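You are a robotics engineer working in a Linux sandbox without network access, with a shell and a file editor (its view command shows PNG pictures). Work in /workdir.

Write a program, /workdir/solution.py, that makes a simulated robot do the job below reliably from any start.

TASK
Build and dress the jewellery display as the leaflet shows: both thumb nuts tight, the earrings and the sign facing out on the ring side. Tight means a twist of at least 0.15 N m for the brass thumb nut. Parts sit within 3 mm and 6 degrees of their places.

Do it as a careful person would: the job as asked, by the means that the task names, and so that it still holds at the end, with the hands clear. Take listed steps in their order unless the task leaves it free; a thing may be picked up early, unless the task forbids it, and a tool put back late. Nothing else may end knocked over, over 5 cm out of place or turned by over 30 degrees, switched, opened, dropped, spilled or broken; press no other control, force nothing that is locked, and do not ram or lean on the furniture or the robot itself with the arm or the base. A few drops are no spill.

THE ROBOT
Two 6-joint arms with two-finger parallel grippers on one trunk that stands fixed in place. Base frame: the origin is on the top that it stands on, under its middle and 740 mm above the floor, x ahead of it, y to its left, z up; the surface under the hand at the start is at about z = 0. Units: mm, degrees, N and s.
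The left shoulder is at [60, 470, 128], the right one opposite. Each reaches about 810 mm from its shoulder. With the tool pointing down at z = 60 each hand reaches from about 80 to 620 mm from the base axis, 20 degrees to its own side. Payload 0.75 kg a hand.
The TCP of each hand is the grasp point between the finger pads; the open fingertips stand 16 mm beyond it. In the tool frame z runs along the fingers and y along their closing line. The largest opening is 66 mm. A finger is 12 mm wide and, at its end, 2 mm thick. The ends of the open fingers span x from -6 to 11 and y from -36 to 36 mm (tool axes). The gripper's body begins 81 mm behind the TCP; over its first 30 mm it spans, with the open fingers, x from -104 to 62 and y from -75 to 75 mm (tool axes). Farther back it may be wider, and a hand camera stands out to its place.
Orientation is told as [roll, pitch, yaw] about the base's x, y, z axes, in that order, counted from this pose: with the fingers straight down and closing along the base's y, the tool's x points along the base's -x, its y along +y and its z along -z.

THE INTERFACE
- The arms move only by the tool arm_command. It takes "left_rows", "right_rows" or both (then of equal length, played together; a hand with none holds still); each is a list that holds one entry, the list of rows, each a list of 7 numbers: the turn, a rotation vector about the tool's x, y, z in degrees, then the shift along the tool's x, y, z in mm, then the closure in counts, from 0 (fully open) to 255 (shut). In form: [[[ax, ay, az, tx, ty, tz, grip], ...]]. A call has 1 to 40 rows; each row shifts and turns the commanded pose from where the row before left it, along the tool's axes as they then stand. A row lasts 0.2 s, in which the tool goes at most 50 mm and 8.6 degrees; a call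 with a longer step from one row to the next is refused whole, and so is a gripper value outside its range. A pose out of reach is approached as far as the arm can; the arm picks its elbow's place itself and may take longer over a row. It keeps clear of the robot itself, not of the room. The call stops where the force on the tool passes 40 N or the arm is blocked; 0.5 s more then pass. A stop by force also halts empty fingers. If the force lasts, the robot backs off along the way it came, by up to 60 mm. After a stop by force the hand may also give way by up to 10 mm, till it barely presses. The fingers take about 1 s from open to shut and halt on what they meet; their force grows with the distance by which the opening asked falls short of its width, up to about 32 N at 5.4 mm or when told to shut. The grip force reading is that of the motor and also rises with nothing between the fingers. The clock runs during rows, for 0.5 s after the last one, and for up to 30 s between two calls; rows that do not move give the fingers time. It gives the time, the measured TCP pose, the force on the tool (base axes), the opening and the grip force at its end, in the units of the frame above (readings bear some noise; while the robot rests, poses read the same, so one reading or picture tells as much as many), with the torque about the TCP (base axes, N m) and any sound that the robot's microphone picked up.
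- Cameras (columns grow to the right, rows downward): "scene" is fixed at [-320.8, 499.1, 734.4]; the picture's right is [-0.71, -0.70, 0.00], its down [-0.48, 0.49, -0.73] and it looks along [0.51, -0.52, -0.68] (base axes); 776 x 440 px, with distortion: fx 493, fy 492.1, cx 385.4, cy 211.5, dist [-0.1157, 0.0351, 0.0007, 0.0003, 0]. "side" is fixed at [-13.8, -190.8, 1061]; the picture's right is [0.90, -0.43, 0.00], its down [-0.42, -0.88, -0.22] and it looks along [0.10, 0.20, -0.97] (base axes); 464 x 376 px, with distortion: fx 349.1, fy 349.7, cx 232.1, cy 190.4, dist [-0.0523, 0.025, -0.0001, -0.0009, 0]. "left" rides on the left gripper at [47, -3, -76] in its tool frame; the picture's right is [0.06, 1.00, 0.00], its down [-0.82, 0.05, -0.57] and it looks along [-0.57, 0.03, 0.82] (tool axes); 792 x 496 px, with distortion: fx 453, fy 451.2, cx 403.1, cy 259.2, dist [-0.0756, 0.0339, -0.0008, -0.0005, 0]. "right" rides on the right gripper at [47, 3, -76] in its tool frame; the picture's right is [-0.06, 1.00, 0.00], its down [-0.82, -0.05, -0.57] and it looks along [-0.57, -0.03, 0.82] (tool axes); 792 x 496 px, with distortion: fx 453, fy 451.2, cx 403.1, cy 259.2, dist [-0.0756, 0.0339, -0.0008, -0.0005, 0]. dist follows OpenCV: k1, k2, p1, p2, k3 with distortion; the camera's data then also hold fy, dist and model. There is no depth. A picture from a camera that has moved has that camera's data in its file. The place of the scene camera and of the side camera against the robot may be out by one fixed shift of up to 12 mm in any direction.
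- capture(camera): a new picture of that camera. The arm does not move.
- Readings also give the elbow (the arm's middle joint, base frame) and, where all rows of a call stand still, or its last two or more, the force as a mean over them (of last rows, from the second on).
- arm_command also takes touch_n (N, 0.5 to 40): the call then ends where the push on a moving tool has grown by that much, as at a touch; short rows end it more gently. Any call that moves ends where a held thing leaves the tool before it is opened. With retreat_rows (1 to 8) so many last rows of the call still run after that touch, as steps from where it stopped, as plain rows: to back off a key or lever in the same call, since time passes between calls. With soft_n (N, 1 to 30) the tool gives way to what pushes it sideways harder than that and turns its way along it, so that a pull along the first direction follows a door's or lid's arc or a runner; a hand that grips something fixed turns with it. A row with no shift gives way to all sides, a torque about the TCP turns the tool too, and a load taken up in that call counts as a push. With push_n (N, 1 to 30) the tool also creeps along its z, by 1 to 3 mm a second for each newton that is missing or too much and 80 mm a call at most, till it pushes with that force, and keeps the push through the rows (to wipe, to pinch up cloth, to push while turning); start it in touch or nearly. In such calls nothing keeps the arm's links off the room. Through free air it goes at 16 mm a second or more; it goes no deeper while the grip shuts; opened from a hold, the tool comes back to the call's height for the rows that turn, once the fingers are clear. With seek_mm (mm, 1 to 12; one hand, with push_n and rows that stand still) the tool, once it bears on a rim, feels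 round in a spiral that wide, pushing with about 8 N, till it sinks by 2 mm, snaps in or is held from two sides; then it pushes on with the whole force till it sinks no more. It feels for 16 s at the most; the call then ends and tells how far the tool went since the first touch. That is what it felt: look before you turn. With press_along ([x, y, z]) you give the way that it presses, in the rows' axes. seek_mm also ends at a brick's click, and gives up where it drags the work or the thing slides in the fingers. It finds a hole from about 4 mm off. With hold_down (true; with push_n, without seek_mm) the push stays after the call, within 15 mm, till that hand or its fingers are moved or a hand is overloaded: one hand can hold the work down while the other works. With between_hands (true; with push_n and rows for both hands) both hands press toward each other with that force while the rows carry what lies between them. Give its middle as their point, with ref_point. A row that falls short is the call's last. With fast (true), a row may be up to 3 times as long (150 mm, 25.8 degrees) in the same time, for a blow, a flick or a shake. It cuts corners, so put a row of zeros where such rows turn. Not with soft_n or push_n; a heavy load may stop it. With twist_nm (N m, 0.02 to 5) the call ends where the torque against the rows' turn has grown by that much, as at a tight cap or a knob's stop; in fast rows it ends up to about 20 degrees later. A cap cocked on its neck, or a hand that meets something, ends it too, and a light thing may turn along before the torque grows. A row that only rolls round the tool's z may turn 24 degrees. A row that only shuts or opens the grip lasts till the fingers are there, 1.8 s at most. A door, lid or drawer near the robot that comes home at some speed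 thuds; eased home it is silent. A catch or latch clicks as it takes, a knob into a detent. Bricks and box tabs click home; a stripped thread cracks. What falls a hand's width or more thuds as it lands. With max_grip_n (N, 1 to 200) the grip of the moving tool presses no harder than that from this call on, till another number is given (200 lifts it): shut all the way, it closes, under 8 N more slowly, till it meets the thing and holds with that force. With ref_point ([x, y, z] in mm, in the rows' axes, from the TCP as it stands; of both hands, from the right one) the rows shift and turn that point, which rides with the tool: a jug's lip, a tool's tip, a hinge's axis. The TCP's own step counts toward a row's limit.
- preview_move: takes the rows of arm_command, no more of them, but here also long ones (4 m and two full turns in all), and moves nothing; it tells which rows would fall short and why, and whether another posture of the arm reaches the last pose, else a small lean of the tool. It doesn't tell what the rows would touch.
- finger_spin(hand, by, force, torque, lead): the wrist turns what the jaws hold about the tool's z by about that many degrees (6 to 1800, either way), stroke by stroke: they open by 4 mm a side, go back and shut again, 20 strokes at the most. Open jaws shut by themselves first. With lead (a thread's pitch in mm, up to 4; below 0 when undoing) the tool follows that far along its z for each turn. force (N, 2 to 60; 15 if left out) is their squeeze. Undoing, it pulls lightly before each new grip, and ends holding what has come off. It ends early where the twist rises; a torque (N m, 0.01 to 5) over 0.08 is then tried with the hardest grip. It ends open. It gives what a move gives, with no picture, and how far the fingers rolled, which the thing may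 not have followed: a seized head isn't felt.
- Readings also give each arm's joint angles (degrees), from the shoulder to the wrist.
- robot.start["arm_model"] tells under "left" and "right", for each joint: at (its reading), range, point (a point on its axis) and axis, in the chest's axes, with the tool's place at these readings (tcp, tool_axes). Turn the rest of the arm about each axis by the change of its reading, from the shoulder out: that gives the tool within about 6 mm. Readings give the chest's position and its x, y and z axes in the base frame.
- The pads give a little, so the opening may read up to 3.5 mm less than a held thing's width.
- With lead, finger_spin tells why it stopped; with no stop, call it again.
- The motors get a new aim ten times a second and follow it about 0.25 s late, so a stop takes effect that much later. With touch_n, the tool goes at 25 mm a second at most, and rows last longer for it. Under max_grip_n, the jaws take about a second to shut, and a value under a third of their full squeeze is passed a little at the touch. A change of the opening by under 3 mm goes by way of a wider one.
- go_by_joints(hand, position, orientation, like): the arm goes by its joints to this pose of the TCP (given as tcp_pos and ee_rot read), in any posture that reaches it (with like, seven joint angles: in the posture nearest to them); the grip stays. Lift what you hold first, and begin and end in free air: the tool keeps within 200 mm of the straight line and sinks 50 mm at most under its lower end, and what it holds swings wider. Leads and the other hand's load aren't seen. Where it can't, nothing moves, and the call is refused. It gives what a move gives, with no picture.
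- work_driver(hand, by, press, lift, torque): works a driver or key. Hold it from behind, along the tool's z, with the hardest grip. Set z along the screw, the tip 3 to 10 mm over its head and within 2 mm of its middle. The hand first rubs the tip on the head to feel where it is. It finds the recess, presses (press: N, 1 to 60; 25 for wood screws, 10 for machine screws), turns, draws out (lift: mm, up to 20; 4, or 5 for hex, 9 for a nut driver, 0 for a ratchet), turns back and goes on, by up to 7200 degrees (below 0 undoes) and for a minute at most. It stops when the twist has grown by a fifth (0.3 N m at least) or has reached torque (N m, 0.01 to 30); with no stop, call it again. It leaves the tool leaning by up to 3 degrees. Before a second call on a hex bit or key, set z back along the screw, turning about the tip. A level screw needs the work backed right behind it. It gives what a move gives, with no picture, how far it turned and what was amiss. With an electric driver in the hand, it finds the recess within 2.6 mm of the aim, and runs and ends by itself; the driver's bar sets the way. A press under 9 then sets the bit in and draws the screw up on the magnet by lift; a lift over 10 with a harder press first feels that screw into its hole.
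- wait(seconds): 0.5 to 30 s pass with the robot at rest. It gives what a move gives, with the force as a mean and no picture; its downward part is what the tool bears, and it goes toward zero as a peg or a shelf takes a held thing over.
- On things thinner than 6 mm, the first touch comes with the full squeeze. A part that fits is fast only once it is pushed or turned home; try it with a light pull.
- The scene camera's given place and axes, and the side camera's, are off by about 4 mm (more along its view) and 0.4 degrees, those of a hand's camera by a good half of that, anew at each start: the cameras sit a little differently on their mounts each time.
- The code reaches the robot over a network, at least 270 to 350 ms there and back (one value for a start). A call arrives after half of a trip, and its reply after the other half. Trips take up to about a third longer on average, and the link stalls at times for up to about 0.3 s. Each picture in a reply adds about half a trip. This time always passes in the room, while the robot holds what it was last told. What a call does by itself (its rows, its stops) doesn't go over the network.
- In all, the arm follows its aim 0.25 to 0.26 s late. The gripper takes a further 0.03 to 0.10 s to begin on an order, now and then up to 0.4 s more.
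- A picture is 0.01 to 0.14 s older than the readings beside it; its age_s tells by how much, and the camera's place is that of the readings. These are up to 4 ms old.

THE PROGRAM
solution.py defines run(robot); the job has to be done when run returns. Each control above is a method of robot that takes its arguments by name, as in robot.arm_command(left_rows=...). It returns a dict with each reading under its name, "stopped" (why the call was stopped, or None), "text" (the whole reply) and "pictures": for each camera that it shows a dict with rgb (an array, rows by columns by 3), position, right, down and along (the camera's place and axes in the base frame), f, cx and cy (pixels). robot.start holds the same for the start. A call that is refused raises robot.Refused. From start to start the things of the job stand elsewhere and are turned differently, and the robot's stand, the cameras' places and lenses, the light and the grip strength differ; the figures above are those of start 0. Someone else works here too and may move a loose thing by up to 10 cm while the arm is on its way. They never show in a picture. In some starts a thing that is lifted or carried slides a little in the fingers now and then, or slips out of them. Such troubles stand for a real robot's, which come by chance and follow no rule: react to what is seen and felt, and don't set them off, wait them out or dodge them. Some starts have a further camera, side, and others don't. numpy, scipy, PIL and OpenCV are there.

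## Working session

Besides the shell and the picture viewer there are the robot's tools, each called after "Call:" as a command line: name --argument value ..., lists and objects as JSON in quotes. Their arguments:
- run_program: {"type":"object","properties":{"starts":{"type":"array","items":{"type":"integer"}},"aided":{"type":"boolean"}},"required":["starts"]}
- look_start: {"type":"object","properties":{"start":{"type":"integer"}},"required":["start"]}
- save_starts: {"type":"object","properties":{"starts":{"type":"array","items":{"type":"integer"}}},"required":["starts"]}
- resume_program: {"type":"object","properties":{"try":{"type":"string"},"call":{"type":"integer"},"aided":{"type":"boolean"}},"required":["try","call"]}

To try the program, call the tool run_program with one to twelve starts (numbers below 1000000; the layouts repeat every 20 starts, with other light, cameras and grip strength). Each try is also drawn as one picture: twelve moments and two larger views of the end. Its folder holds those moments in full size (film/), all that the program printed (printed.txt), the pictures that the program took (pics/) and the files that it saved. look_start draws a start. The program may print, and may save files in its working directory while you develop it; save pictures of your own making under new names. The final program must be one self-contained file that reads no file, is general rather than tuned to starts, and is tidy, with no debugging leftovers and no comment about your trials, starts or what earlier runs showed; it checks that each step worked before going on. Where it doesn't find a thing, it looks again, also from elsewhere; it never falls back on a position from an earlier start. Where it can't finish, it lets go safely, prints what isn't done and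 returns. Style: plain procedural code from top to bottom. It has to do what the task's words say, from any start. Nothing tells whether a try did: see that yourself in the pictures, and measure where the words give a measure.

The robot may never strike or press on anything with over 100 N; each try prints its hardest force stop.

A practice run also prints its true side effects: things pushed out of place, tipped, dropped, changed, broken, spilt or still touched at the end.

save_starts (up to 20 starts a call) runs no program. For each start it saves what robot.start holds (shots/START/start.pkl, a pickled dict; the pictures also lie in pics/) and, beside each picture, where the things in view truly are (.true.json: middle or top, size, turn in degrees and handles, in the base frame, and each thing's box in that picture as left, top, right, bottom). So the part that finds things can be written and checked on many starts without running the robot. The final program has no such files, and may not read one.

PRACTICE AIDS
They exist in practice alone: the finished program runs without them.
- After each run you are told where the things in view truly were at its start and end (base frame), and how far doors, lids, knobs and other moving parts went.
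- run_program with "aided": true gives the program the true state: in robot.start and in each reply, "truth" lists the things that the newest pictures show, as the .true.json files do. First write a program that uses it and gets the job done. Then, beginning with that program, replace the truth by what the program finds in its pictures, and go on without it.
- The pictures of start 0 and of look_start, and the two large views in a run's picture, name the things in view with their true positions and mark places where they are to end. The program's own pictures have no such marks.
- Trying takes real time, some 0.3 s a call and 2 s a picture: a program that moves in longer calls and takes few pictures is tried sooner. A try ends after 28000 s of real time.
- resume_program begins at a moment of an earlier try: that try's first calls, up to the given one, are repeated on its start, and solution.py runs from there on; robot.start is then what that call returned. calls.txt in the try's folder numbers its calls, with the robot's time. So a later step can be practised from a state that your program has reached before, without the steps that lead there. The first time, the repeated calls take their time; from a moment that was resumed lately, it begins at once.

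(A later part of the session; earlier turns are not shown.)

```bash
cd /workdir; cat src/e_look.py src/f_find.py
```

```text
# ---------------------------------------------------------------------------
# Looking, and calibrating the arms
# ---------------------------------------------------------------------------

TABLE_SPOTS = np.array([(x, y, 10.0) for x in range(0, 601, 25) for y in range(-500, 501, 25)
                        if np.hypot(x, y) > 70 and np.hypot(x - 60, abs(y) - 470) > 140 and np.hypot(x, y) < 650])


def look(hand):
    """A picture from the hand's camera. It rides on the hand, so it holds only till the hand moves."""
    data = JOB.robot.capture(camera=hand.name)["pictures"][hand.name]
    reading = camera_pose(data) @ inv(hand.read_mount)
    hand.skews.append(true_joints(hand, reading) - hand.joints)
    note_pose(hand, reading_at(hand, true_joints(hand, reading) - np.median(hand.skews, 0)))
    picture = make_picture(data, hand.white, hand.mount, hand)
    picture.hand, picture.reading = hand, reading
    picture.screens = JOB.things + hand.body + other_hand(hand).body
    return picture


def keep(picture):
    """Fix a picture, and the grippers that it shows, where they are now."""
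    picture.screens = [make_thing(s.name, s.kind, world(s), None, s.shape) if s.kind == "gripper" else s
                       for s in picture.screens]
    attach(picture, None)
    return picture


def imagined_picture(hand, joints):
    """The camera as it would stand in that posture, with the fingers open."""
    tool = Record(pose=tool_pose(hand, joints), on=None)
    picture = make_picture(hand.lens, hand.white, hand.mount, tool)
    picture.screens = [make_thing(f.name, f.kind, shift(y=f.on.side * FULL_OPENING / 2), tool, f.shape)
                       for f in hand.body[:4]]
    return picture


def viewpoints(hand, targets, distances, leans, count=400, beside=(), floor=0.0):
    """Random postures, clear of everything, from which the camera looks at one of the targets."""
    uniform = JOB.random.uniform
    cameras = (shift(*JOB.random.choice(targets, count).T) @ turn(Z, uniform(0, 360, count))
               @ turn(Y, 180 + uniform(*leans, count)) @ turn(Z, uniform(0, 360, count))
               @ shift(z=-uniform(*distances, count)) @ turn(X, -7))
    joints = arm_joints(hand, cameras @ inv(hand.mount))
    joints = joints[(joint_margin(joints) > 3) & (np.abs(joints[:, 3]) < 65) & (joints[:, 4] > 30)]
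    return joints[clearance(hand, joints, FULL_OPENING, beside=beside, floor=floor) > 18]


def effort(hand, joints):
    """About how many seconds the way to each posture takes."""
    return np.abs((joints - hand.joints) / [25, 25, 30, 40, 40, 40]).max(-1)


def rest_posture(hand):
    return np.array([-5 * hand.side, -15, 85, 0, 100, 0.0])


def stand_back(hand):
    if effort(hand, rest_posture(hand)) > 0.2:
        travel(hand, rest_posture(hand))


def fit_mount(hand, pictures):
    """Find where the camera sits on the hand from the fingers that it sees."""
    camera = Record(pose=hand.read_mount, on=hand)
    views = [make_picture(dict(hand.lens, rgb=picture.rgb), hand.white, np.eye(4), camera) for picture in pictures]
    for view in views:
        view.screens = [make_thing("knuckle", f.kind, f.pose, f.on, f.shape) for f in hand.body[1:4:2]]
    covariance = fit(hand.body[0:4:2], views, [(camera, [1.5, 1.5, 3, 0.25, 0.25, 0.25])], (24, 10, 4, 3))
    hand.mount = hand.finger_mount = camera.pose
    hand.mount_weight = inv(np.linalg.cholesky(covariance + np.diag([0.25, 0.25, 0.3, 0.01, 0.01, 0.05]) ** 2))


def sight_base(base, picture, reaches):
    """The base's pose in a picture's own frame, with its weights; None if the picture doesn't bear it out."""
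    seen = make_thing(base.name, base.kind, base.pose)
    covariance = fit([seen], [picture], [(seen, [10, 10, 10, 2, 2, 2])], reaches)
    borne, share = support(seen, [picture])
    log("sight", picture.hand.name, borne, share, to_twist(inv(base.pose) @ seen.pose))
    if borne < 0.75 or share < 0.35:
        return None
    noise = np.diag([0.25, 0.25, 0.25, 0.05, 0.05, 0.05]) ** 2
    return Record(hand=picture.hand, reading=picture.reading, pose=inv(world(picture)) @ seen.pose,
                  weight=inv(np.linalg.cholesky(2 * covariance + noise)))


def adjust_arms(base, sightings):
    """Find the joints' zero errors, the cameras' mounts and the places of arms and base that explain all sightings."""
    def unpack(values):
        return shift(*values[:2]) @ turn(Z, values[2]), [np.split(arm, [6, 9]) for arm in np.split(values[3:], 2)]

    def misfit(values):
        pose, arms = unpack(values)
        terms = []
        for hand, (offsets, stand, mount) in zip(JOB.hands, arms):
            terms += [offsets / [1.5, 0.6, 0.6, 4, 4, 4], stand / [9, 9, 2], hand.mount_weight @ mount]
            own = [s for s in sightings if s.hand is hand]
            if own:
                joints = arm_joints(hand, shift(*stand) @ np.array([s.reading for s in own]), 0)
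                tools = tool_pose(hand, joints - np.median(hand.skews, 0) + offsets)
                cameras = tools @ hand.finger_mount @ from_twist(mount)
                terms += [s.weight @ to_twist(inv(camera @ s.pose) @ pose) for s, camera in zip(own, cameras)]
        return np.concatenate(terms)

    guess = np.r_[base.pose[:2, 3], heading(base.pose), *(np.r_[h.offsets, h.stand, np.zeros(6)] for h in JOB.hands)]
    guess = least_squares(misfit, guess, method="lm", xtol=1e-5).x
    result = least_squares(misfit, guess, loss="cauchy", f_scale=3, max_nfev=10)
    base.pose, arms = unpack(result.x)
    log("adjust", result.x, np.sqrt(np.mean(result.fun ** 2)))
    for hand, (offsets, stand, mount) in zip(JOB.hands, arms):
        hand.offsets, hand.stand, hand.mount = offsets, stand, hand.finger_mount @ from_twist(mount)
        note_pose(hand, hand.reading)
        note_aim(hand, hand.aim)


def spot_base(picture):
    """Search one picture for the base, whichever way round it lies."""
    base = make_thing("base", "base", None)
    middles = [shift(x, y) for x in (260, 460) for y in (-100, 100)]
    sweep(base, [picture], [at @ turn(Z, angle) for at in middles for angle in range(-180, 0, 10)], 100, 10)
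    sweep(base, [picture], [base.pose @ turn(Z, angle) for angle in range(-8, 9, 2)], 16, 4)
    ways = [make_thing(base.name, base.kind, base.pose @ turn(Z, angle)) for angle in (0, 180)]
    scores = []
    for way in ways:
        fit([way], [picture], [(way, [8, 8, 20, 4, 4, 2])], (36, 24, 12, 5, 3))
        edges = edge_candidates(way, picture, 3)
        scores.append(((edges.weights * (np.abs(edges.offsets) < 1.6)).max(1) - 0.15).sum())
    log("spot", scores, to_twist(base.pose))
    return ways[np.argmax(scores)]


def calibrate(base):
    """Look at the base from many postures of each arm and learn from that where the hands truly are."""
    for hand in JOB.hands:
        fit_mount(hand, [Record(rgb=hand.lens["rgb"])])
    sightings = []
    for hand in JOB.hands:
        stand_back(other_hand(hand))
        beside, pictures, done = [other_hand(hand).joints], [], []
        while len(done) < 8 and len(pictures) < 16:
            if done:
                postures = viewpoints(hand, [base.pose[:3, 3] + [0, 0, 20]], (250, 330), (5, 45), 1500, beside, 137)
                novelty = cdist(postures * [1, 2, 1, 2, 2, 0.7], np.array(done) * [1, 2, 1, 2, 2, 0.7]).min(1)
                travel(hand, postures[np.argmax(novelty - 6 * effort(hand, postures))])
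            else:
                target = base.pose[:3, 3] + JOB.random.normal(0, [50, 50, 0]) * bool(pictures)
                postures = viewpoints(hand, [target], (380, 430), (15, 35), 1500, beside, 162)
                travel(hand, postures[np.argmin(effort(hand, postures))])
            pictures.append(look(hand))
            sighting = done and sight_base(base, pictures[-1], (45, 20, 8, 3))
            if not sighting:
                guess = spot_base(pictures[-1])
                if sightings and abs(wrapped(heading(guess.pose) - heading(base.pose))) > 90:
                    guess.pose = guess.pose @ turn(Z, 180)
                sighting = sight_base(guess, pictures[-1], (3, 3))
                if sighting and not sightings:
                    base.pose = guess.pose
            if sighting:
                sightings.append(sighting)
                done.append(hand.joints)
                adjust_arms(base, sightings)
        if len(done) < 5:
            raise Trouble("the %s camera doesn't find the base" % hand.name)
        fit_mount(hand, pictures)
        adjust_arms(base, sightings)


def survey(spots, times, distances=(300, 400)):
    """Pictures that together show each spot that many times."""
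    views = []
    for hand in JOB.hands:
        clear = blind_map(imagined_picture(hand, hand.joints))
        clear = cv2.erode(clear, np.ones((41, 41), np.uint8), borderValue=0)
        for joints in viewpoints(hand, spots, distances, (0, 35), 1500, [rest_posture(other_hand(hand))], 162)[:300]:
            camera = imagined_picture(hand, joints)
            pixels, seen = to_pixels(camera, spots)
            sight = world(camera)[:3, 3] - spots
            slant = norm(sight[:, :2], axis=1) / sight[:, 2]       # from straight above, glare hides the colours
            seen &= (sample(clear, pixels[None])[0] > 0) & (norm(sight, axis=1) < 480) & (slant > 0.15) & (slant < 1.1)
            views.append(Record(name=len(views), hand=hand, joints=joints, seen=seen))
    wanted, chosen = np.full(len(spots), times), []
    while views and len(chosen) < 9 * times:
        view = max(views, key=lambda v: v.seen @ wanted ** 2 * (1 - abs(v.joints[5]) / 900))
        if view.seen @ wanted ** 2 <= len(spots) // 150 * times:
            break
        chosen.append(view)
        views.remove(view)
        wanted = (wanted - view.seen).clip(min=0)
    log("survey", len(chosen), np.bincount(wanted))
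    pictures = []
    for hand in sorted(JOB.hands, key=lambda h: -effort(h, rest_posture(h))):
        own = [view for view in chosen if view.hand is hand]
        while own:
            view = min(own, key=lambda v: effort(hand, v.joints))
            own.remove(view)
            stand_back(other_hand(hand))
            hand.closure = 0
            travel(hand, view.joints)
            pictures.append(keep(look(hand)))
    return pictures


def set_up(robot):
    JOB.robot, JOB.random = robot, np.random.default_rng(1)
    JOB.hands = [make_hand("left", 1, robot.start), make_hand("right", -1, robot.start)]
    JOB.things = [make_thing("pole", "pole", np.eye(4))]
    JOB.things += [make_thing(h.name + " foot", "arm foot", shift(*h.shoulder[:2])) for h in JOB.hands]
    for hand in JOB.hands:                      # a move to a given pose makes the commanded pose known
        place = [float(value) for value in robot.start[hand.name + "_tcp_pos"] + np.array([0, 20 * hand.side, 20])]
        note_readings(robot.go_by_joints(hand=hand.name, position=place, orientation=[0, 0, 0]))
        note_aim(hand, shift(*place) @ DOWN)


# ---------------------------------------------------------------------------
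# Finding the parts
# ---------------------------------------------------------------------------

# How unsure the twist is of a thing on the table, of a card in its slot, of a hand, and of what it holds.
ON_TABLE = [4, 4, 0.1, 0.05, 0.05, 4]
IN_SLOT = [0.5, 0.5, 0.1, 1.5, 0.1, 0.5]
OF_HAND = [1.2, 1.2, 1.2, 0.25, 0.25, 0.25]
IN_HAND = [2.5, 0.4, 2.5, 0.7, 4, 0.7]
IN_SEAT = [0.4, 0.4, 0.2, 0.2, 0.2, 0.2]
JUST_SET = [1, 1, 3, 2, 2, 2]

LOOSE_KINDS = ["rack", "shelf", "post", "post", "cone", "cone", "cone", "nut", "nut"] + RINGS
LEANS = shift(z=5) @ turn(X, np.array([0.0, -5.5, 5.5])) @ shift(z=-5)          # of a card in its slot
LOOKALIKES = {"nut": "amber", "amber": "nut"}


def resting_poses(kind):
    """The ways in which a kind of thing may stand on the table, and the step in which to search for it."""
    if kind in ("shelf", "rack"):
        return [turn(Z, angle) for angle in range(0, 180, 6 if kind == "shelf" else 10)], 10
    return [turn(Z, angle) for angle in ((0, 30, 60) if kind == "post" else (0,))], 4 if kind in ("post", "cone") else 3


def credit(thing, pictures):
    """How well the pictures show the thing's edges and colours where it is thought to be, from 0 to 1."""
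    borne, share = support(thing, pictures)
    match = contrast_scores(thing, pictures, np.zeros((1, 3)), 1.6)[0]
    log("credit", thing.name, borne, share, match)
    return borne * match if borne > 0.3 and share > 0.3 else 0.0


def search(thing, pictures, spots):
    """Put the thing at its likeliest place near the spots, away from the other things; tell if it is there."""
    poses, step = resting_poses(thing.kind)
    spots = spots * [1, 1, 0] + [0, 0, thing.shape.boxes[0, :, 2].mean()]
    votes = np.zeros(len(spots))
    for picture in pictures:
        pixels, seen = to_pixels(picture, spots[None])
        nearby = cv2.dilate(colour_map(picture, thing.shape.colour[0]), np.ones((51, 51), np.uint8))
        votes += (seen * sample(blind_map(picture), pixels) * ((sample(nearby, pixels) > 128) - 0.4))[0]
    tiles = np.unique(np.round(spots[votes > 0, :2] / (14 * step)), axis=0) * 14 * step
    others = [other for other in JOB.things if not rides_on(other, thing)]
    guesses = [make_thing(thing.name, thing.kind, None) for _ in tiles]
    for guess, tile in zip(guesses, tiles):
        guess.match = sweep(guess, pictures, [shift(*tile) @ pose for pose in poses], 7 * step, step, others)
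    for guess in sorted(guesses, key=lambda g: -g.match)[:4]:
        sweep(guess, pictures, [guess.pose @ turn(Z, angle) for angle in (-3, -1, 1, 3)], 3 * step, step / 3, others)
        rival = make_thing(thing.name, LOOKALIKES.get(thing.kind, thing.kind), guess.pose)
        for one in (guess, rival):
            fit([one], pictures, [(one, ON_TABLE)])
        if credit(guess, pictures) >= max(0.12, credit(rival, pictures)):
            thing.pose, thing.on = guess.pose, None
            return True
    return False


def find_leaflet():
    data = JOB.robot.start["pictures"]["scene"]
    picture = make_picture(data, table_tint(data["rgb"]), camera_pose(data))
    picture.screens = JOB.hands[0].body + JOB.hands[1].body
    leaflet = make_thing("leaflet", "leaflet", None)
    sweep(leaflet, [picture], [shift(530, 0)], 180, 8)
    return leaflet


def fill_rack(rack, pictures):
    """Tell which way the rack faces, and which card stands in which of its slots."""
    def filled(way, order):
        return [make_thing(kind, kind, LEANS[int(kind in CARDS)], make_seat(rack, way @ shift(*slot, 8), 10))
                for kind, slot in zip(("sign",) + order, RACK_SLOTS)]

    fillings = [filled(turn(Z, angle), order) for angle in (0, 180) for order in permutations(CARDS)]
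    scores = [sum(contrast_scores(card, pictures, np.zeros((1, 3)), 1.6)[0] for card in cards) for cards in fillings]
    log("rack", scores)
    sign, *cards = fillings[np.argmax(scores)]
    JOB.things += [sign, *cards]
    JOB.slots = {"sign": [sign.on], **{card.kind: [card.on for card in cards] for card in cards}}


def take_stock():
    """Survey the table till all loose things are found, where they were or elsewhere."""
    for _ in range(3):
        pictures = survey(TABLE_SPOTS, 2)
        for thing in [t for t in JOB.things if t.on is None and t.kind in LOOSE_KINDS]:
            fit([thing], pictures, [(thing, ON_TABLE)])
            if credit(thing, pictures) < 0.12:
                JOB.things.remove(thing)
                JOB.missing.append(thing)
        for thing in list(JOB.missing):
            if search(thing, pictures, TABLE_SPOTS):
                JOB.missing.remove(thing)
                JOB.things.append(thing)
                if thing.kind == "rack" and not JOB.slots:
                    fill_rack(thing, pictures)
        snapshot("found", pictures)
        if not JOB.missing:
            return pictures
    raise Trouble("not found: " + ", ".join(thing.kind for thing in JOB.missing))
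```

```bash
cd /workdir; cat src/g_grips.py src/h_handle.py
```

```text
# ---------------------------------------------------------------------------
# Choosing grips
# ---------------------------------------------------------------------------

def make_hold(width, height, symmetry, half=0):
    """A part's width between the fingers, the height of the pinch, the turn that leaves it alike, its half length."""
    return Record(width=width, height=height, turns=turn(Z, np.arange(0.0, 360, symmetry)),
                  sides=(0, 180) if symmetry == 360 else (0,), ends=[[-half, 0, 0], [half, 0, 0]])


HOLDS = {
    "cone": make_hold(16, 22, 15), "sign": make_hold(3, 33, 360, 35), "post": make_hold(20, 55, 90, 10),
    "shelf": make_hold(36, 6.5, 180, 112), "nut": make_hold(25, 7.5, 15),
    **{stone: make_hold(24.6, 5, 15) for stone in RINGS}, **{stone: make_hold(1.6, 55, 360, 23) for stone in CARDS},
}
PADS = [PINCH[:3, 3]]
TILTS = range(-48, 49, 6)


def grip_on(kind, side=0, tilt=0):
    """A tool pose, in a part's frame, by which the part can be held."""
    return shift(z=HOLDS[kind].height) @ turn(Z, side) @ turn(Y, tilt) @ DOWN @ inv(PINCH)


def standoff(part):
    """How far the tool backs off till the fingers are clear of the part."""
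    return part.shape.corners[:, 2].max() - HOLDS[part.kind].height + 35 + 25 * (part.kind in RINGS)


def carriers(node):
    return [thing for thing in JOB.things if rides_on(node.on, thing)]


def place_of(part):
    return part.on or make_seat(None, part.pose, 0)


def best_way(hand, grip, part, seat):
    """How awkward it is to take or leave a part at a seat with this grip, with the best turn and opening for it."""
    hold, way = HOLDS[part.kind], Record(hand=hand, grip=grip, seat=seat, cost=np.inf)
    poses = world(seat) @ hold.turns @ grip
    joints = arm_joints(hand, np.array([poses, shift(z=seat.depth + 8) @ poses,
                                        within_reach(hand, poses @ shift(z=-standoff(part)))]))
    margin = joint_margin(joints).min(0)
    able = np.flatnonzero((margin > 2) & (np.ptp(joints, axis=0).max(1) < 50))
    for spare in (24, 10) if len(able) else ():
        opening, posture = hold.width + spare, joints[0, able]
        room = clearance(hand, posture, opening, skip=[part, *carriers(seat)], floor=-20).clip(0.1, 30)
        gaps = clearance(hand, joints[:, able].reshape(-1, 6), opening, skip=[part]).reshape(3, -1).min(0)
        costs = 40 / margin[able] + 60 / room + 120 / spare + (posture[:, 3] / 50) ** 2
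        costs[(gaps <= 0) | (room < 1.5)] = np.inf
        if costs.min() < way.cost:
            way.cost, way.turn, way.opening = costs.min(), hold.turns[able[costs.argmin()]], opening
    way.cost += ((180 - lean(grip)) / 20) ** 2
    return way


def ways_at(part, seat):
    return [best_way(hand, grip_on(part.kind, side, tilt), part, seat)
            for hand, side, tilt in product(JOB.hands, HOLDS[part.kind].sides, TILTS)]


def cost_of(moves):
    return sum(way.cost for move in moves for way in move)


def best_move(takings, leavings):
    return min(zip(takings, leavings), key=lambda move: cost_of([move]))


def stations(part):
    """Free seats where a part can be left for a new grip: slots for cards, else open spots of the table."""
    if part.kind in JOB.slots:
        free = [slot for slot in JOB.slots[part.kind] if all(
            thing is part or norm((world(thing) - world(slot))[:3, 3]) > 4 for thing in JOB.things)]
        return [make_seat(slot.on, slot.pose @ turn(Z, angle), slot.depth) for slot in free for angle in (0, 180)]
    ends = np.linspace(*HOLDS[part.kind].ends, 7)
    poses = shift(*TABLE_SPOTS[:, :2].T) @ turn(Z, heading(JOB.base.pose))
    room = np.min([gaps_to(thing, carry(poses, ends)).min(1) for thing in JOB.things if thing is not part], 0)
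    costs = norm(TABLE_SPOTS[:, :2] - [220, 0], axis=1) - 4 * room.clip(max=70)
    return [make_seat(None, poses[k], 0) for k in np.argsort(costs) if room[k] > 40][:24:3]


def plan_moves(part, seat):
    """The easiest moves, each a way to take the part and a way to leave it, that bring it to the seat."""
    takings, leavings = ways_at(part, place_of(part)), ways_at(part, seat)
    plans = [[best_move(takings, leavings)]]
    if cost_of(plans[0]) > 70:
        for station in stations(part):
            between = ways_at(part, station)
            plans.append([best_move(takings, between), best_move(between, leavings)])
    return min(plans, key=cost_of)


# ---------------------------------------------------------------------------
# Picking parts up and setting them in
# ---------------------------------------------------------------------------

def freedom(thing):
    """The node that a fit may move to match the thing, and how far. A seated thing is first put in its place."""
    for hand in JOB.hands:
        if thing is hand.held:
            square_to_pads(hand)
            return hand.pinch, IN_HAND
    if thing.on is None:
        return thing, ON_TABLE
    thing.pose = np.eye(4)
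    return thing, IN_SLOT if thing.kind in JOB.slots else IN_SEAT


def measure(hands, things, loose=None):
    """Fit the things to new pictures from these hands; give those, and the map from the room to the first hand."""
    pictures = [look(hand) for hand in hands]
    told = hands[0].pose
    free = [(node, JUST_SET if node is loose else spread) for node, spread in map(freedom, things)]
    for thing, (node, _) in zip(things, free):
        if thing.kind in CARDS and node is thing and thing.on:
            sweep(thing, pictures, LEANS, 0, 1)
    fit(things, pictures, free + [(hand, OF_HAND) for hand in hands], (24, 12, 6, 3))
    log("measure", *[to_twist(inv(tool_pose(h, h.joints)) @ h.pose)[:3] for h in hands], *["| " + " ".join("%s %.2f/%.2f" % (t.kind, *support(t, [p])) for t in things) for p in pictures])
    snapshot("measure", pictures, things)
    return [keep(picture) for picture in pictures], told @ inv(hands[0].pose)


def confirm(things, pictures):
    for thing in things:
        borne, share = max(support(thing, [picture]) for picture in pictures)
        if borne < 0.3:
            raise Trouble("the %s isn't where it was expected" % thing.kind)


def square_to_pads(hand):
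    """A held part lies flat between the pads: it can only have slid along them or swung about the pinch."""
    part, grip = hand.held, hand.taken.grip
    slide = to_twist(inv(PINCH) @ hand.pinch.pose @ part.pose @ grip @ PINCH) * [1, 0, 1, 0, 1, 0]
    hand.pinch.pose, part.pose = PINCH, from_twist(slide) @ inv(grip @ PINCH)


def sight_grip(hand, part, grip):
    """Look at a part; give the tool pose at which this hand has that grip on it."""
    pictures, to_hand = measure([hand], [part, *carriers(part)])
    confirm([part], pictures)
    note_pose(hand, hand.reading)
    return to_hand @ world(place_of(part)) @ grip


def pick_up(part, way):
    hand, grip = way.hand, way.turn @ way.grip
    stand_back(other_hand(hand))
    hand.closure = 0
    travel(hand, arm_joints(hand, within_reach(hand, world(way.seat) @ grip @ shift(z=-standoff(part)))))
    goal = sight_grip(hand, part, grip)
    hand.closure = closure_for(way.opening)
    settle(hand, within_reach(hand, goal @ shift(z=22 - standoff(part))), PADS, 2)
    glide(hand, goal, 40)
    for attempt in range(3):
        goal = sight_grip(hand, part, grip)
        log("at grip", to_twist(inv(goal) @ hand.pose))
        if attempt == 2 or np.abs(carry(hand.pose - goal, PADS)).max() < 1.3:
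            break
        settle(hand, goal, PADS, 1.0)
    set_fingers(hand, 255)
    log("gripped", part.name, hand.width, DEV.reply[hand.name + "_gripper_force"])
    if not -3.5 < hand.width - HOLDS[part.kind].width < 2:
        set_fingers(hand, closure_for(way.opening))
        raise Trouble("the fingers didn't close on the %s as they should" % part.kind)
    hand.held, hand.taken = part, way
    part.on, part.pose = hand.pinch, inv(world(hand.pinch)) @ goal @ inv(way.grip)
    square_to_pads(hand)
    glide(hand, shift(z=way.seat.depth + 8) @ hand.pose, 20)
    glide(hand, within_reach(hand, shift(z=20) @ hand.pose), 50)
    log("lifted", hand.width)


def bring_watcher(holder, part, postures):
    """Bring the free hand to where its camera sees the most of the part and of the base; give the hands that look."""
    hand = other_hand(holder)
    near = 130 + 0.9 * part.shape.radius
    options = viewpoints(hand, [world(part)[:3, 3]], (near, near + 130), (35, 75), 12000, postures)[:80]
    scores = []
    for joints in options:
        picture = imagined_picture(hand, joints)
        picture.screens += JOB.things + holder.body
        own, rest = (edges_in_view(thing, picture) for thing in (part, JOB.base))
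        scores.append((own.length @ own.seen) * own.seen.mean() * (0.2 + rest.seen.mean()))
    log("watcher", len(options), max(scores, default=0))
    if not scores:
        return [holder]
    hand.closure = 0
    travel(hand, options[np.argmax(scores / (1 + 0.03 * effort(hand, options)))])
    return [holder, hand]


def landmarks(seat):
    """The things by which a seat is sighted: those that carry it, and the posts and shelf that stand with it."""
    beneath = carriers(seat)
    return [thing for thing in JOB.things if thing in beneath
            or thing.kind in ("post", "shelf") and JOB.base in beneath and rides_on(thing, JOB.base)]


def tool_over(way, height):
    """The tool pose that holds the part at that height over its seat."""
    return world(way.seat) @ shift(z=height) @ way.turn @ inv(way.hand.pinch.pose @ way.hand.held.pose)


def line_up(part, way, hands):
    """Hold the part just over its seat, as the cameras see the two; give its ends and the map to the hand."""
    hand, things = way.hand, [part, *landmarks(way.seat)]
    for attempt in range(5):
        pictures, to_hand = measure(hands, things)
        confirm([part] + [thing for thing in things if thing.on is None], pictures)
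        ends = carry(hand.pinch.pose @ part.pose, HOLDS[part.kind].ends)
        goal = to_hand @ tool_over(way, way.seat.depth)
        miss = landing_miss(hand, goal, ends)
        log("in hand", to_twist(inv(PINCH) @ hand.pinch.pose @ part.pose @ way.grip @ PINCH), "miss", miss)
        if attempt == 4 or attempt > 0 and miss < 1.0:
            return ends, to_hand
        settle(hand, goal, ends, 0.6, 7)


def press_home(part, way, hands):
    """Lower the part into its seat and press it; if it stays on the rim, lift it and try again."""
    hand, seat = way.hand, way.seat
    for _ in range(5):
        ends, to_hand = line_up(part, way, hands)
        lower(hand, to_hand @ tool_over(way, seat.depth - 4), ends)
        log("entered", to_twist(inv(to_hand @ world(seat) @ way.turn) @ world(part)), hand.force)
        glide(hand, to_hand @ tool_over(way, max(seat.depth - 9, -6)), 15)
        if height_over(seat, part, to_hand) < seat.depth - 3:
            glide(hand, to_hand @ tool_over(way, -6), 15)
        log("pressed", to_twist(inv(to_hand @ world(seat) @ way.turn) @ world(part)), hand.force)
        relax(hand)
        pictures, to_hand = measure(hands, [part, *landmarks(seat)])
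        log("seen", to_twist(inv(world(seat) @ way.turn) @ world(part)), hand.force)
        if height_over(seat, part, np.eye(4)) < np.clip(seat.depth / 2, 2.5, 6):
            return
        note_pose(hand, hand.reading)
        glide(hand, shift(z=seat.depth + 10 - height_over(seat, part, to_hand)) @ hand.pose, 20)
    raise Trouble("the %s doesn't go into its place" % part.kind)


def height_over(seat, part, to_hand):
    return (inv(to_hand @ world(seat)) @ world(part))[2, 3]


def set_in(part, way):
    hand, seat = way.hand, way.seat
    travel(hand, arm_joints(hand, within_reach(hand, tool_over(way, seat.depth + 22))))
    leaving = within_reach(hand, tool_over(way, 0) @ shift(z=[0, -standoff(part)]))
    hands = bring_watcher(hand, part, [hand.joints, *arm_joints(hand, leaving)])
    press_home(part, way, hands)
    hand.held = None
    part.on, part.pose = (seat, np.eye(4)) if seat.on else (None, seat.pose)
    set_fingers(hand, closure_for(way.opening))
    glide(hand, within_reach(hand, hand.pose @ shift(z=-standoff(part))), 50)
    set_fingers(hand, 0)
    pictures, _ = measure(hands, [part, *landmarks(seat)], part if seat.on else None)
    log("placed", part.name, to_twist(part.pose))
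    log_truth(part)
    confirm([part], pictures)


def move_part(part, moves):
    for number, (taking, leaving) in enumerate(moves):
        log("PLAN", part.name, taking.hand.name, taking.cost, leaving.cost, 180 - lean(taking.grip), "relay" * (number < len(moves) - 1))
        pick_up(part, taking)
        set_in(part, leaving)


# ---------------------------------------------------------------------------
# Tightening a nut
# ---------------------------------------------------------------------------

PITCH = 1.0
STROKES, STROKE = 7, 305.0              # these bring a nut down to just short of the shelf
TIGHT, TWIST_AIM = 0.15, 0.195          # N m


def roll(hand, angle, step):
    """Turn the wrist alone by that angle, in steps of that size; give the torque against a clockwise turn."""
    send(hand, np.linspace(hand.target, hand.target + [0, 0, 0, 0, 0, angle], int(abs(angle) / step) + 2)[1:])
    return -hand.torque @ hand.reading[:3, 2]


def nut_grip(hand, nut, off_axis):
    """The grip from above for the start of a stroke, with the nut that far from the wrist's axis."""
    grip = grip_on("nut") @ shift(PINCH[0, 3] - off_axis)
    return turn(Z, arm_joints(hand, within_reach(hand, world(nut.on) @ grip))[5] + STROKE / 2) @ grip


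def come_down_on(hand, nut):
    grip = nut_grip(hand, nut, 0)
    hand.closure = closure_for(50)
    travel(hand, arm_joints(hand, within_reach(hand, world(nut.on) @ grip @ shift(z=-standoff(nut)))))
    glide(hand, within_reach(hand, sight_grip(hand, nut, grip) @ shift(z=-2)), 30)


def lift_off(hand, nut):
    set_fingers(hand, closure_for(50))
    glide(hand, within_reach(hand, hand.pose @ shift(z=-standoff(nut))), 40)


def grip_anew(hand, nut, off_axis):
    """Open the fingers, turn the wrist back, centre the fingers on the nut and shut them."""
    if hand.width < HOLDS["nut"].width - 3:
        lift_off(hand, nut)
        come_down_on(hand, nut)
    elif hand.closure == 255:
        set_fingers(hand, closure_for(50))
        roll(hand, -STROKE / 2 - hand.target[5], 23)
    goal = within_reach(hand, sight_grip(hand, nut, nut_grip(hand, nut, off_axis)))
    log("at nut", to_twist(inv(goal) @ hand.pose), 180 - lean(goal))
    if norm(carry(hand.pose - goal, PADS)) > 1.3:
        settle(hand, goal, PADS, 0.9)
    set_fingers(hand, 255)
    relax(hand)


def draw_tight(hand, friction):
    """Turn the nut on in small steps; give the most twist that it took, beyond that of its free run."""
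    twists, most = [0, 0], 0
    while most < TWIST_AIM and len(twists) < 30 and hand.width > HOLDS["nut"].width - 3:
        twists.append(roll(hand, 3, 2) - friction)
        most = max(most, np.mean(twists[-3:]))
    log("twists", friction, twists, most, hand.width)
    return most


def tighten(nut):
    """Run the nut down its stud with strokes of the wrist, then draw it tight."""
    hand = min(JOB.hands, key=lambda one: norm(one.shoulder - world(nut)[:3, 3]))
    stand_back(other_hand(hand))
    come_down_on(hand, nut)
    free_run, most = [], 0
    for _ in range(STROKES):
        grip_anew(hand, nut, 1.5)
        free_run.append(roll(hand, STROKE, 12))
        nut.on.pose = nut.on.pose @ shift(z=-STROKE / 360 * PITCH)
        log("stroke", hand.joints[5], free_run[-1], hand.width, nut.on.pose[2, 3], hand.force)
    for _ in range(6):
        grip_anew(hand, nut, 2.8)
        most = max(most, draw_tight(hand, np.median(free_run)))
        if most > TIGHT + 0.02:
            break
    lift_off(hand, nut)
    log_truth(nut)
    if most < TIGHT:
        raise Trouble("a nut doesn't come tight")
```

```bash
cd /workdir; cat src/i_job.py src/y_dev.py; cat dev/lg dev/tr.py dev/ov.py dev/fake0.py dev/pl.py dev/rep.py dev/core.py; ls runs; nproc; free -g
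```

```text
# ---------------------------------------------------------------------------
# The job
# ---------------------------------------------------------------------------

def recover(trouble):
    """Put back what is held, draw the hands away and see where everything is now."""
    print("Trying again:", trouble)
    log("TROUBLE", trouble)
    snapshot("trouble")
    for hand in JOB.hands:
        if hand.held:
            set_in(hand.held, hand.taken)
    for hand in sorted(JOB.hands, key=lambda one: -one.pose[2, 3]):
        stand_back(hand)
    take_stock()


def install(wanted):
    """Fill seats, given as (kind, seat), in their order as far as the arms can reach; give the parts set in."""
    filled, troubles = {}, 0
    while len(filled) < len(wanted):
        try:
            for number, (kind, seat) in enumerate(wanted):
                parts = [t for t in JOB.things if t.kind == kind and t not in filled.values() and number not in filled]
                plans = [(plan_moves(part, seat), part) for part in parts]
                plans = [plan for plan in plans if cost_of(plan[0]) < np.inf]
                if plans:
                    moves, part = min(plans, key=lambda plan: cost_of(plan[0]))
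                    move_part(part, moves)
                    filled[number] = part
                    snapshot("installed")
                    break
            else:
                raise Trouble("no hand can bring the %s to its place" % kind)
        except Trouble as trouble:
            troubles += 1
            if troubles > 3:
                raise
            recover(trouble)
    return [filled[number] for number in range(len(wanted))]


def fetch_out(parts, wanted):
    """Move to an open spot those parts that could hardly be reached once the wanted ones stand in their seats."""
    for part in parts:
        present = JOB.things
        JOB.things = present + [make_thing("planned", kind, world(seat)) for kind, seat in wanted]
        cost = min(way.cost for way in ways_at(part, place_of(part)))
        spots = stations(part)
        JOB.things = present
        log("fetch", part.name, cost)
        if cost > 30:
            takings = ways_at(part, place_of(part))
            move_part(part, min(([best_move(takings, ways_at(part, spot))] for spot in spots), key=cost_of))


def run(robot):
    set_up(robot)
    base = JOB.base = make_thing("base", "base", shift(360, 0))
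    leaflet = find_leaflet()
    JOB.things.append(leaflet)
    calibrate(base)
    JOB.things.append(base)
    JOB.missing = [make_thing("%s %d" % (kind, k), kind, None) for k, kind in enumerate(LOOSE_KINDS)]
    pictures = take_stock()
    fit([leaflet], pictures, [(leaflet, [10, 10, 0.1, 0.1, 0.1, 2])], (24, 10, 3))
    cones = install([("cone", make_seat(base, shift(*at, 19), 7)) for at in HOLES])
    install([(stone, make_seat(cone, shift(z=12), 42)) for stone, cone in zip(RINGS, cones)])
    install([("sign", make_seat(base, shift(*SIGN_SLOT, 16), 10))])
    frame = [("post", make_seat(base, shift(*at, 10), 16)) for at in SOCKETS]
    frame.append(("shelf", make_seat(base, shift(0, SOCKETS[0][1], 10 + POST_BODY), 24)))
    fetch_out([thing for thing in JOB.things if thing.kind == "nut"], frame)
    posts = install(frame[:2])
    shelf, = install(frame[2:])
    for nut in install([("nut", make_seat(post, shift(z=NUT_START), 2)) for post in posts]):
        tighten(nut)
        snapshot("installed")
    slots = [make_seat(shelf, shift(x, 0, 6), 10) for x in CARD_SLOTS]
    for stone in CARDS:
        JOB.slots[stone] += slots
    install(list(zip(CARDS, slots)))
    for hand in JOB.hands:
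        stand_back(hand)


import pickle, time, traceback, io
np.set_printoptions(suppress=True, linewidth=250, precision=2)
DEV = Record(file=None, clock=0, pics={}, npic=0, ncall=0, nsnap=0, truth=None, quiet=False, keep=[])
def log(*a):
    s = "%6.1f c%d p%d " % (DEV.clock, DEV.ncall, DEV.npic) + " ".join("%.2f" % v if isinstance(v, (float, np.floating)) else str(np.array(v) if isinstance(v, (list, tuple)) else v) for v in a)
    if DEV.file: DEV.file.write(s + "\n"); DEV.file.flush()
    elif not DEV.quiet: print(s)
class Saver(pickle.Pickler):
    def persistent_id(self, o):
        if isinstance(o, Proxy): return ("robot", 0)
        if isinstance(o, np.ndarray) and o.ndim >= 2 and o.dtype == np.uint8:
            return ("rgb", DEV.pics.get(o[::40, ::40].tobytes(), None)) if o.ndim == 3 else ("map", 0)
        if isinstance(o, Record) and hasattr(o, "hulls"):
            for k, v in SHAPES.items():
                if v is o: return ("shape", k)
def snapshot(tag, *extra):
    if DEV.file:
        DEV.nsnap += 1
        with open("snap%03d.pkl" % DEV.nsnap, "wb") as f: Saver(f).dump((JOB, extra))
        log("SNAP", DEV.nsnap, tag)
class Proxy:
    def __init__(self, robot):
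        self.r, self.start, self.Refused = robot, robot.start, robot.Refused
        for c, p in robot.start.get("pictures", {}).items(): DEV.pics[p["rgb"][::40, ::40].tobytes()] = c
        self.known = {}; self.f = open("trace.txt", "w"); self.g = open("replies.pkl", "wb")
        pickle.dump(("start", {k: v for k, v in robot.start.items() if k != "pictures"}), self.g)
    def __getattr__(self, name):
        def call(**kw):
            r = getattr(self.r, name)(**kw)
            DEV.ncall += 1
            DEV.clock = r.get("clock", DEV.clock)
            DEV.truth = r.get("truth", DEV.truth)
            DEV.reply = r
            pickle.dump((name, dict({k: v for k, v in r.items() if k != "pictures"}, kw=kw)), self.g); self.g.flush()
            for c, p in r.get("pictures", {}).items():
                DEV.pics[p["rgb"][::40, ::40].tobytes()] = DEV.npic; DEV.npic += 1
            h = "left" if "left_rows" in kw else "right" if "right_rows" in kw else kw.get("hand")
            odd = [l for l in r["text"].split("\n") if not l.startswith(("clock", "left_", "right_", "chest", "left joints", "right joints"))]
            self.f.write("%d %.1f %s %s %s %s\n" % (DEV.ncall, DEV.clock, name, {k: len(v[0]) if "_rows" in k and k != "retreat_rows" else v for k, v in kw.items()},
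                [r.get(h + k) for k in ("_tcp_pos", "_ee_rot", "_wrist_force", "_wrist_torque", "_width", "_gripper_force")] if h else "", odd if h else "")); self.f.flush()
            for t in r.get("truth") or []:
                c = np.array(t["centre"]); K = self.known.setdefault(t["name"], [])
                if DEV.ncall > 90 and min([norm(c - k) for k in K] + [99]) > 5 and min(norm(c - r.get(hd.name + "_tcp_pos", hd.pose[:3, 3])) for hd in JOB.hands) > 70: log("MOVED", t["name"], c, t["yaw"], t["tilt"])
                if min([norm(c - k) for k in K] + [99]) > 2: K.append(c)
            if h and odd: log("NOTE", name, h, " | ".join(odd)[:400])
            return r
        return call
def restore(robot, blob):
    import base64, zlib
    class U(pickle.Unpickler):
        def persistent_load(self, k):
            if k[0] == "shape": return SHAPES[k[1]]
            if k[0] == "rgb": return np.zeros((496, 792, 3), np.uint8)
    vars(JOB).update(vars(U(io.BytesIO(zlib.decompress(base64.b64decode(blob)))).load()[0]))
    JOB.robot = robot
    for h in JOB.hands: note_pose(h, h.reading)
def log_truth(part):
    T = [t for t in DEV.truth or [] if isinstance(t, dict)]
    B = [t for t in T if t["name"] == "display base"]
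    if B:
        B = shift(*B[0]["centre"][:2]) @ turn(Z, B[0]["yaw"])
        for t in T:
            c = carry(inv(B), [t["centre"]])[0]
            if part.kind in t["name"] and abs(c[0]) < 140 and abs(c[1]) < 65:
                log("TRUTH", t["name"], c, wrapped(t["yaw"] - heading(B)), {k: v for k, v in t.items() if k not in ("name", "centre", "size", "yaw", "box")})
def wrap(fn):
    def run(robot):
        DEV.file = open("log.txt", "w")
        try: fn(Proxy(robot))
        except Exception: log(traceback.format_exc()); print(traceback.format_exc()[-200:]); snapshot("crash")
        log("END cpu", time.process_time())
    return run
#!/bin/bash
# lg RUN [from-pattern] : compact log
f=/workdir/runs/$1/log.txt
sed -n "/${2:-SNAP 1 found}/,\$p" $f | grep -v 'SNAP.*measure' | sed -E 's/ +/ /g; s/\[ /[/g; s/ \]/]/g; s/(^|[^0-9])0\./\1./g; s/^ ?([0-9]+)\.[0-9] /\1 /'
from jl import *
run=sys.argv[1];R=replies(run);h=sys.argv[2];names=sys.argv[5:]
for c in range(int(sys.argv[3]),int(sys.argv[4])+1):
    r=R[c]
    if h+'_tcp_pos' not in r: continue
    P=read_pose(h,r)
    print(c,'%.0f'%r['clock'],r[h+'_tcp_pos'],-r[h+'_joint angles'][6],'F',r[h+'_wrist_force'],'T%.2f'%-(np.array(r[h+'_wrist_torque'])@P[:3,2]),'w',r[h+'_width'],' '.join('%s %s %d/%d'%(t['name'].split()[-1],','.join('%d'%v for v in t['centre']),t['yaw'],t['tilt']) for t in r.get('truth',[]) if any(n in t['name'] for n in names)),(r['stopped'] or '')[:150])
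from core import *
import re
# ov.py RUN K pic... : overlays of the measure snapshots that end at these picture counts
run=sys.argv[1];k=float(sys.argv[2]);L=open(f'/workdir/runs/{run}/log.txt').read();ims=[]
for p in sys.argv[3:]:
    n=int(re.findall(r' p%s SNAP (\d+) measure'%p,L)[-1]);P,T=loadsnap(run,n)[:2]
    for pic in P:
        if k>0: ims.append(draw(pic,T,k))
        else:
            u,v=to_pixels(pic,carry(world(T[0]),[T[0].shape.middle*.6]))[0][0].astype(int);r=int(200/-k);u=np.clip(u,r,792-r);v=np.clip(v,r,496-r);ims.append(draw(pic,T,-k,.7,(u-r,v-r,u+r,v+r)))
grid(ims,int(1620/(792*k)) if k>0 else 4)
from core import *
import core
def fake(st):
    st=dict(st);aim={h:read_pose(h,st) for h in('left','right')}
    def arm_command(**kw):
        for h in aim:
            for row in kw.get(h+'_rows',[[]])[0]:
                assert norm(row[:3])<8.6 and norm(row[3:6])<50,row
                aim[h]=aim[h]@from_twist(np.roll(row[:6],3));st['clock']+=.2
            st[h+'_tcp_pos']=aim[h][:3,3];st[h+'_ee_rot']=Rotation.from_matrix((aim[h]@DOWN)[:3,:3]).as_euler('xyz',degrees=True)
        st['clock']+=.9
        return dict(st,stopped=None)
    def capture(camera):
        C=aim[camera]@mount0(1 if camera=='left' else -1)
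        return {'pictures':{camera:dict(st['pictures'][camera],position=C[:3,3],right=C[:3,0],down=C[:3,1],along=C[:3,2])}}
    return Record(start=dict(st),arm_command=arm_command,capture=capture,st=st)
if __name__=='__main__':
    r=fake(pickle.load(open('/workdir/shots/11/start.pkl','rb')));set_up(r);JOB.things.append(make_thing("leaflet", "leaflet", shift(560, 0)))
    survey(TABLE_SPOTS,2);print(r.st['clock'])
from core import *
from fake0 import fake
DEV.quiet=True
def layout(s):
    r=fake(pickle.load(open(f'/workdir/shots/{s}/start.pkl','rb')));set_up(r);JOB.things.append(find_leaflet())
    T=true_things(truths(s));C=[t for t in T if t.kind in CARDS+['sign']];sg=[t for t in C if t.kind=='sign'][0]
    rack=make_thing('rack','rack',sg.pose@shift(-37,-35,-8));JOB.things+=T+[rack]
    for t in C:
        attach(t,rack);t.on=make_seat(rack,t.pose,10);t.pose=LEANS[int(t is not sg)]
    JOB.slots={'sign':[sg.on],**{k:[t.on for t in C if t is not sg] for k in CARDS}}
    JOB.base=[t for t in T if t.kind=='base'][0];return r
if __name__=='__main__':
  for s in map(int,sys.argv[1:]):
    layout(s);base=JOB.base;o=[];t0=time.time()
    def put(kind,seat):
        plans=[(plan_moves(p,seat),p) for p in JOB.things if p.kind==kind and not rides_on(p,base)]
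        if not plans: o.append(kind[:3]+' ?');return make_thing('x',kind,np.eye(4),seat)
        plan,part=min(plans,key=lambda p:cost_of(p[0]))
        o.append('%s %s/%d'%(kind[:3],'>'.join('%s%d'%(a.hand.name[0],round(180-lean(a.grip))) for a,b in plan),cost_of(plan)) if cost_of(plan)<1e9 else kind[:3].upper()+' --')
        part.on,part.pose=seat,np.eye(4);return part
    cones=[put("cone",make_seat(base,shift(*at,19),7)) for at in HOLES]
    for stone,cone in zip(RINGS,cones): put(stone,make_seat(cone,shift(z=12),42))
    put("sign",make_seat(base,shift(*SIGN_SLOT,16),10))
    posts=[put("post",make_seat(base,shift(*at,10),16)) for at in SOCKETS]
    sh=put('shelf',make_seat(base,shift(0,36,105),24))
    for p in posts: put('nut',make_seat(p,shift(z=117),2))
    S=[make_seat(sh,shift(x,0,6),10) for x in CARD_SLOTS]
    for k in CARDS: JOB.slots[k]+=S
    for k,x in zip(CARDS,S): put(k,x)
    print(s,' '.join(o),'%.0fs'%(time.time()-t0))
import glob
def rep(a,b,count=1):
    n=0
    for f in glob.glob('/workdir/src/*.py'):
        s=open(f).read()
        if a in s:
            n+=s.count(a);open(f,'w').write(s.replace(a,b))
    if n!=count: print('!!! replaced',n,'times:',a[:70])
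def redef(src):
    import re
    for part in re.split(r'\n\n\n(?=def )',src.strip('\n')):
        name=re.match(r'def (\w+)',part).group(1);n=0
        for f in glob.glob('/workdir/src/*.py'):
            s=open(f).read();m=re.search(r'^def %s\(.*?\n\n\n'%name,s,re.S|re.M)
            if m: n+=1;open(f,'w').write(s[:m.start()]+part+'\n\n\n'+s[m.end():])
        if n!=1: print('!!! redef',name,n)
import glob,pickle,sys,os,json
for _f in sorted(glob.glob('/workdir/src/[a-y]_*.py')): exec(compile(open(_f).read(),_f,'exec'))
np.set_printoptions(suppress=True,linewidth=200,precision=2)
def draw(pic,things,k=1,gam=.7,box=None):
    im=(255*(pic.rgb[:,:,::-1]/255)**gam).astype(np.uint8)
    x0,y0,x1,y1=box or (0,0,im.shape[1],im.shape[0])
    im=cv2.resize(im[y0:y1,x0:x1],None,fx=k,fy=k,interpolation=cv2.INTER_CUBIC if k>1 else cv2.INTER_AREA)
    for t in things:
        e=edge_candidates(t,pic,3)
        ok=(e.weights*(np.abs(e.offsets)<1.6)).max(1)
        for p,o in zip(e.pixels,ok):
            c=(0,255,0) if o>.5 else (0,255,255) if o>.2 else (0,0,255)
            cv2.circle(im,tuple(int(v) for v in (((p-[x0,y0])+.5)*k-.5)*16),14,c,-1,cv2.LINE_AA,4)
    return im
def hs(ims):
    H=max(i.shape[0] for i in ims);return np.hstack([np.pad(i,((0,H-i.shape[0]),(0,3),(0,0))) for i in ims])
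def vs(ims):
    H=max(i.shape[1] for i in ims);return np.vstack([np.pad(i,((0,3),(0,H-i.shape[1]),(0,0))) for i in ims])
def grid(ims,n,out='/workdir/v/a.png'): cv2.imwrite(out,vs([hs(ims[i:i+n]) for i in range(0,len(ims),n)]))
def campose(c):
    T=shift(*c['position']);T[:3,:3]=Rotation.from_matrix(np.array([c['right'],c['down'],c['along']]).T).as_matrix();return T
def truths(s):
    T={}
    for f in glob.glob(f'/workdir/shots/{s%20}/pics/*.true.json'):
        for t in json.load(open(f))['things']: T[(t['name'],tuple(t['centre']))]=t
    return [T[k] for k in sorted(T)]
def mount0(s):
    T=shift(47.2,-3*s,-75.9);T[:3,:3]=Rotation.from_matrix(np.array([[.06*s,.9982,0],[-.817,.049*s,-.5746],[-.5736,.0345*s,.8184]]).T).as_matrix();return T
def picfiles(run):
    F=sorted(glob.glob(f'/workdir/runs/{run}/pics/*.png'),key=lambda f:int(os.path.basename(f).split('_')[0]))
    return F[len(F)-open(f'/workdir/runs/{run}/trace.txt').read().count(' capture '):]
def picdata(f):
    d=json.load(open(f[:-4]+'.json'));d['rgb']=cv2.imread(f)[:,:,::-1].copy();return d
def loadsnap(run,n):
    files=picfiles(run)
    class U(pickle.Unpickler):
        def persistent_load(self,k):
            if k[0]=='shape': return SHAPES[k[1]]
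            if k[0]=='rgb' and k[1] is None: return np.zeros((496,792,3),np.uint8)
            if k[0]=='rgb': return cv2.imread(files[k[1]] if isinstance(k[1],int) else f'/workdir/runs/{run}/pics/000_{k[1]}.png')[:,:,::-1].copy()
    job,extra=U(open(f'/workdir/runs/{run}/snap{n:03d}.pkl','rb')).load()
    vars(JOB).update(vars(job))
    for e in extra:
        for p in e if isinstance(e,list) else [e]:
            if hasattr(p,'maps'): p.maps={}
    return extra
def named(n): return [t for t in JOB.things if t.name==n][0]
KIND={'display base':'base','slotted shelf':'shelf','ring cone':'cone','square post':'post','brass thumb nut':'nut','small sign':'sign','jade ring':'jade','amber ring':'amber','amethyst ring':'amethyst'}
def true_things(ts):
    out=[]
    for i,t in enumerate(ts):
        k=KIND.get(t['name']) or (t['name'].split()[0] if 'earring' in t['name'] else None)
        if k is None: continue
        if k not in SHAPES: k='card'
        out.append(make_thing(t['name']+str(i),k,shift(t['centre'][0],t['centre'][1],t['foot_top_z'][0])@turn(Z,t['yaw'])))
    return out
def pix_rays(p,step):
    H,W=p.rgb.shape[:2];g=np.stack(np.meshgrid(np.arange(0.,W,step),np.arange(0.,H,step)),-1)
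    r=cv2.undistortPoints(((g-p.centre)/p.focal).reshape(-1,1,2),np.eye(3),np.array(p.dist,float))[:,0]
    return carry(world(p),900*np.c_[r,np.ones(len(r))]),g.shape[:2]
def gather(p,things,C):
    pts,sh=pix_rays(p,2);eye=world(p)[:3,3];M=[]
    for t in things:
        if norm(world(t)[:3,3]-eye)>480 or not to_pixels(p,carry(world(t),t.shape.points))[1].any(): continue
        cols=list(dict.fromkeys(t.shape.colour))
        for k,hl in enumerate(t.shape.hulls):
            s=make_thing('x','x',world(t),None,Record(**dict(vars(t.shape),hulls=[hl])))
            m=hidden_by(s,eye,pts,0).reshape(sh);M.append((t,list(COLOURS)[cols[min(k,len(cols)-1)]],m))
    tot=sum(m.astype(int) for _,_,m in M);T=tint(cv2.GaussianBlur(p.rgb.astype(np.float32),(0,0),.8))[::2,::2]-p.white
    clear=cv2.erode(blind_map(p),np.ones((15,15),np.uint8))[::2,::2]>0
    for t,c,m in M:
        m=cv2.erode(np.uint8(m&(tot==1)&clear),np.ones((3,3),np.uint8))>0;v=T[m]
        if c in('jade','amber','amethyst'): v=v[norm(v[:,:2],axis=1)>.15]
        C.setdefault(c,[]).append(v[np.random.permutation(len(v))[:60]])
    return T,tot,clear,pts,sh
def scatter(C,out='/workdir/v/a.png'):
    col=dict(table=(255,200,120),walnut=(20,60,140),beech=(120,220,240),white=(255,255,255),brass=(0,200,160),kraft=(200,120,255),black=(128,128,128),jade=(0,255,0),amber=(0,120,255),amethyst=(255,0,200),turquoise=(255,255,0),carnelian=(0,0,255),lapis=(255,0,0))
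    ims=[]
    for (i,j),(xr,yr) in zip(((0,1),(0,2),(1,2)),(((-1.2,1.4),(1,-2.2)),((-1.2,1.4),(.5,-2.7)),((-1.8,.8),(.5,-2.7)))):
        im=np.zeros((640,520,3),np.uint8)
        for v in np.arange(-3,2,.2):
            x=int((v-xr[0])*200);y=int((yr[0]-v)*200);cv2.line(im,(x,0),(x,640),(40,40,40));cv2.line(im,(0,y),(640,y),(40,40,40));cv2.putText(im,'%.1f'%v,(x,10),0,.3,(255,255,255));cv2.putText(im,'%.1f'%v,(0,y),0,.3,(255,255,255))
        for c,v in C.items():
            v=np.vstack(v);v=v[np.random.permutation(len(v))[:3000]];x=((v[:,i]-xr[0])*200).astype(int).clip(0,519);y=((yr[0]-v[:,j])*200).astype(int).clip(0,639);im[y,x]=col[c]
        ims.append(im)
    grid(ims,3,out)
def truth_here(s):
    T=true_things(truths(s));B=[t for t in T if t.kind=='base'][0];M=named('base').pose@inv(B.pose)
    for t in T: t.pose=M@t.pose
    return T
def rectify(p,pose,xs,zs,k=5,axes=(0,2),off=0):
    u,v=np.meshgrid(np.arange(xs[0],xs[1],1/k),np.arange(zs[1],zs[0],-1/k));P=np.full(u.shape+(3,),float(off));P[...,axes[0]]=u;P[...,axes[1]]=v
    im=sample(p.rgb,to_pixels(p,carry(pose,P))[0])[:,:,::-1];im=(255*(im/255)**.6).astype(np.uint8).copy()
    for x in range(-(-xs[0]//10)*10,xs[1],10):
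        for z in range(-(-zs[0]//10)*10,zs[1],10): cv2.circle(im,(int((x-xs[0])*k),int((zs[1]-z)*k)),1,(0,0,255) if x and z else (0,255,0),-1)
    return im
002_start11
003_start0
004_start0
004_start14
004_start25
005_start0
006_start25
007_start25
008_start11
008_start19
008_start2
009_start11
010_start0
010_start1
010_start2
010_start3
010_start4
010_start5
010_start6
010_start7
010_start8
010_start9
011_start2
012_start2
013_start2
014_start2
015_start0
015_start9
016_start1
016_start3
016_start5
2
               total        used        free      shared  buff/cache   available
Mem:               3           0           3           0           0           3
Swap:              0           0           0
```

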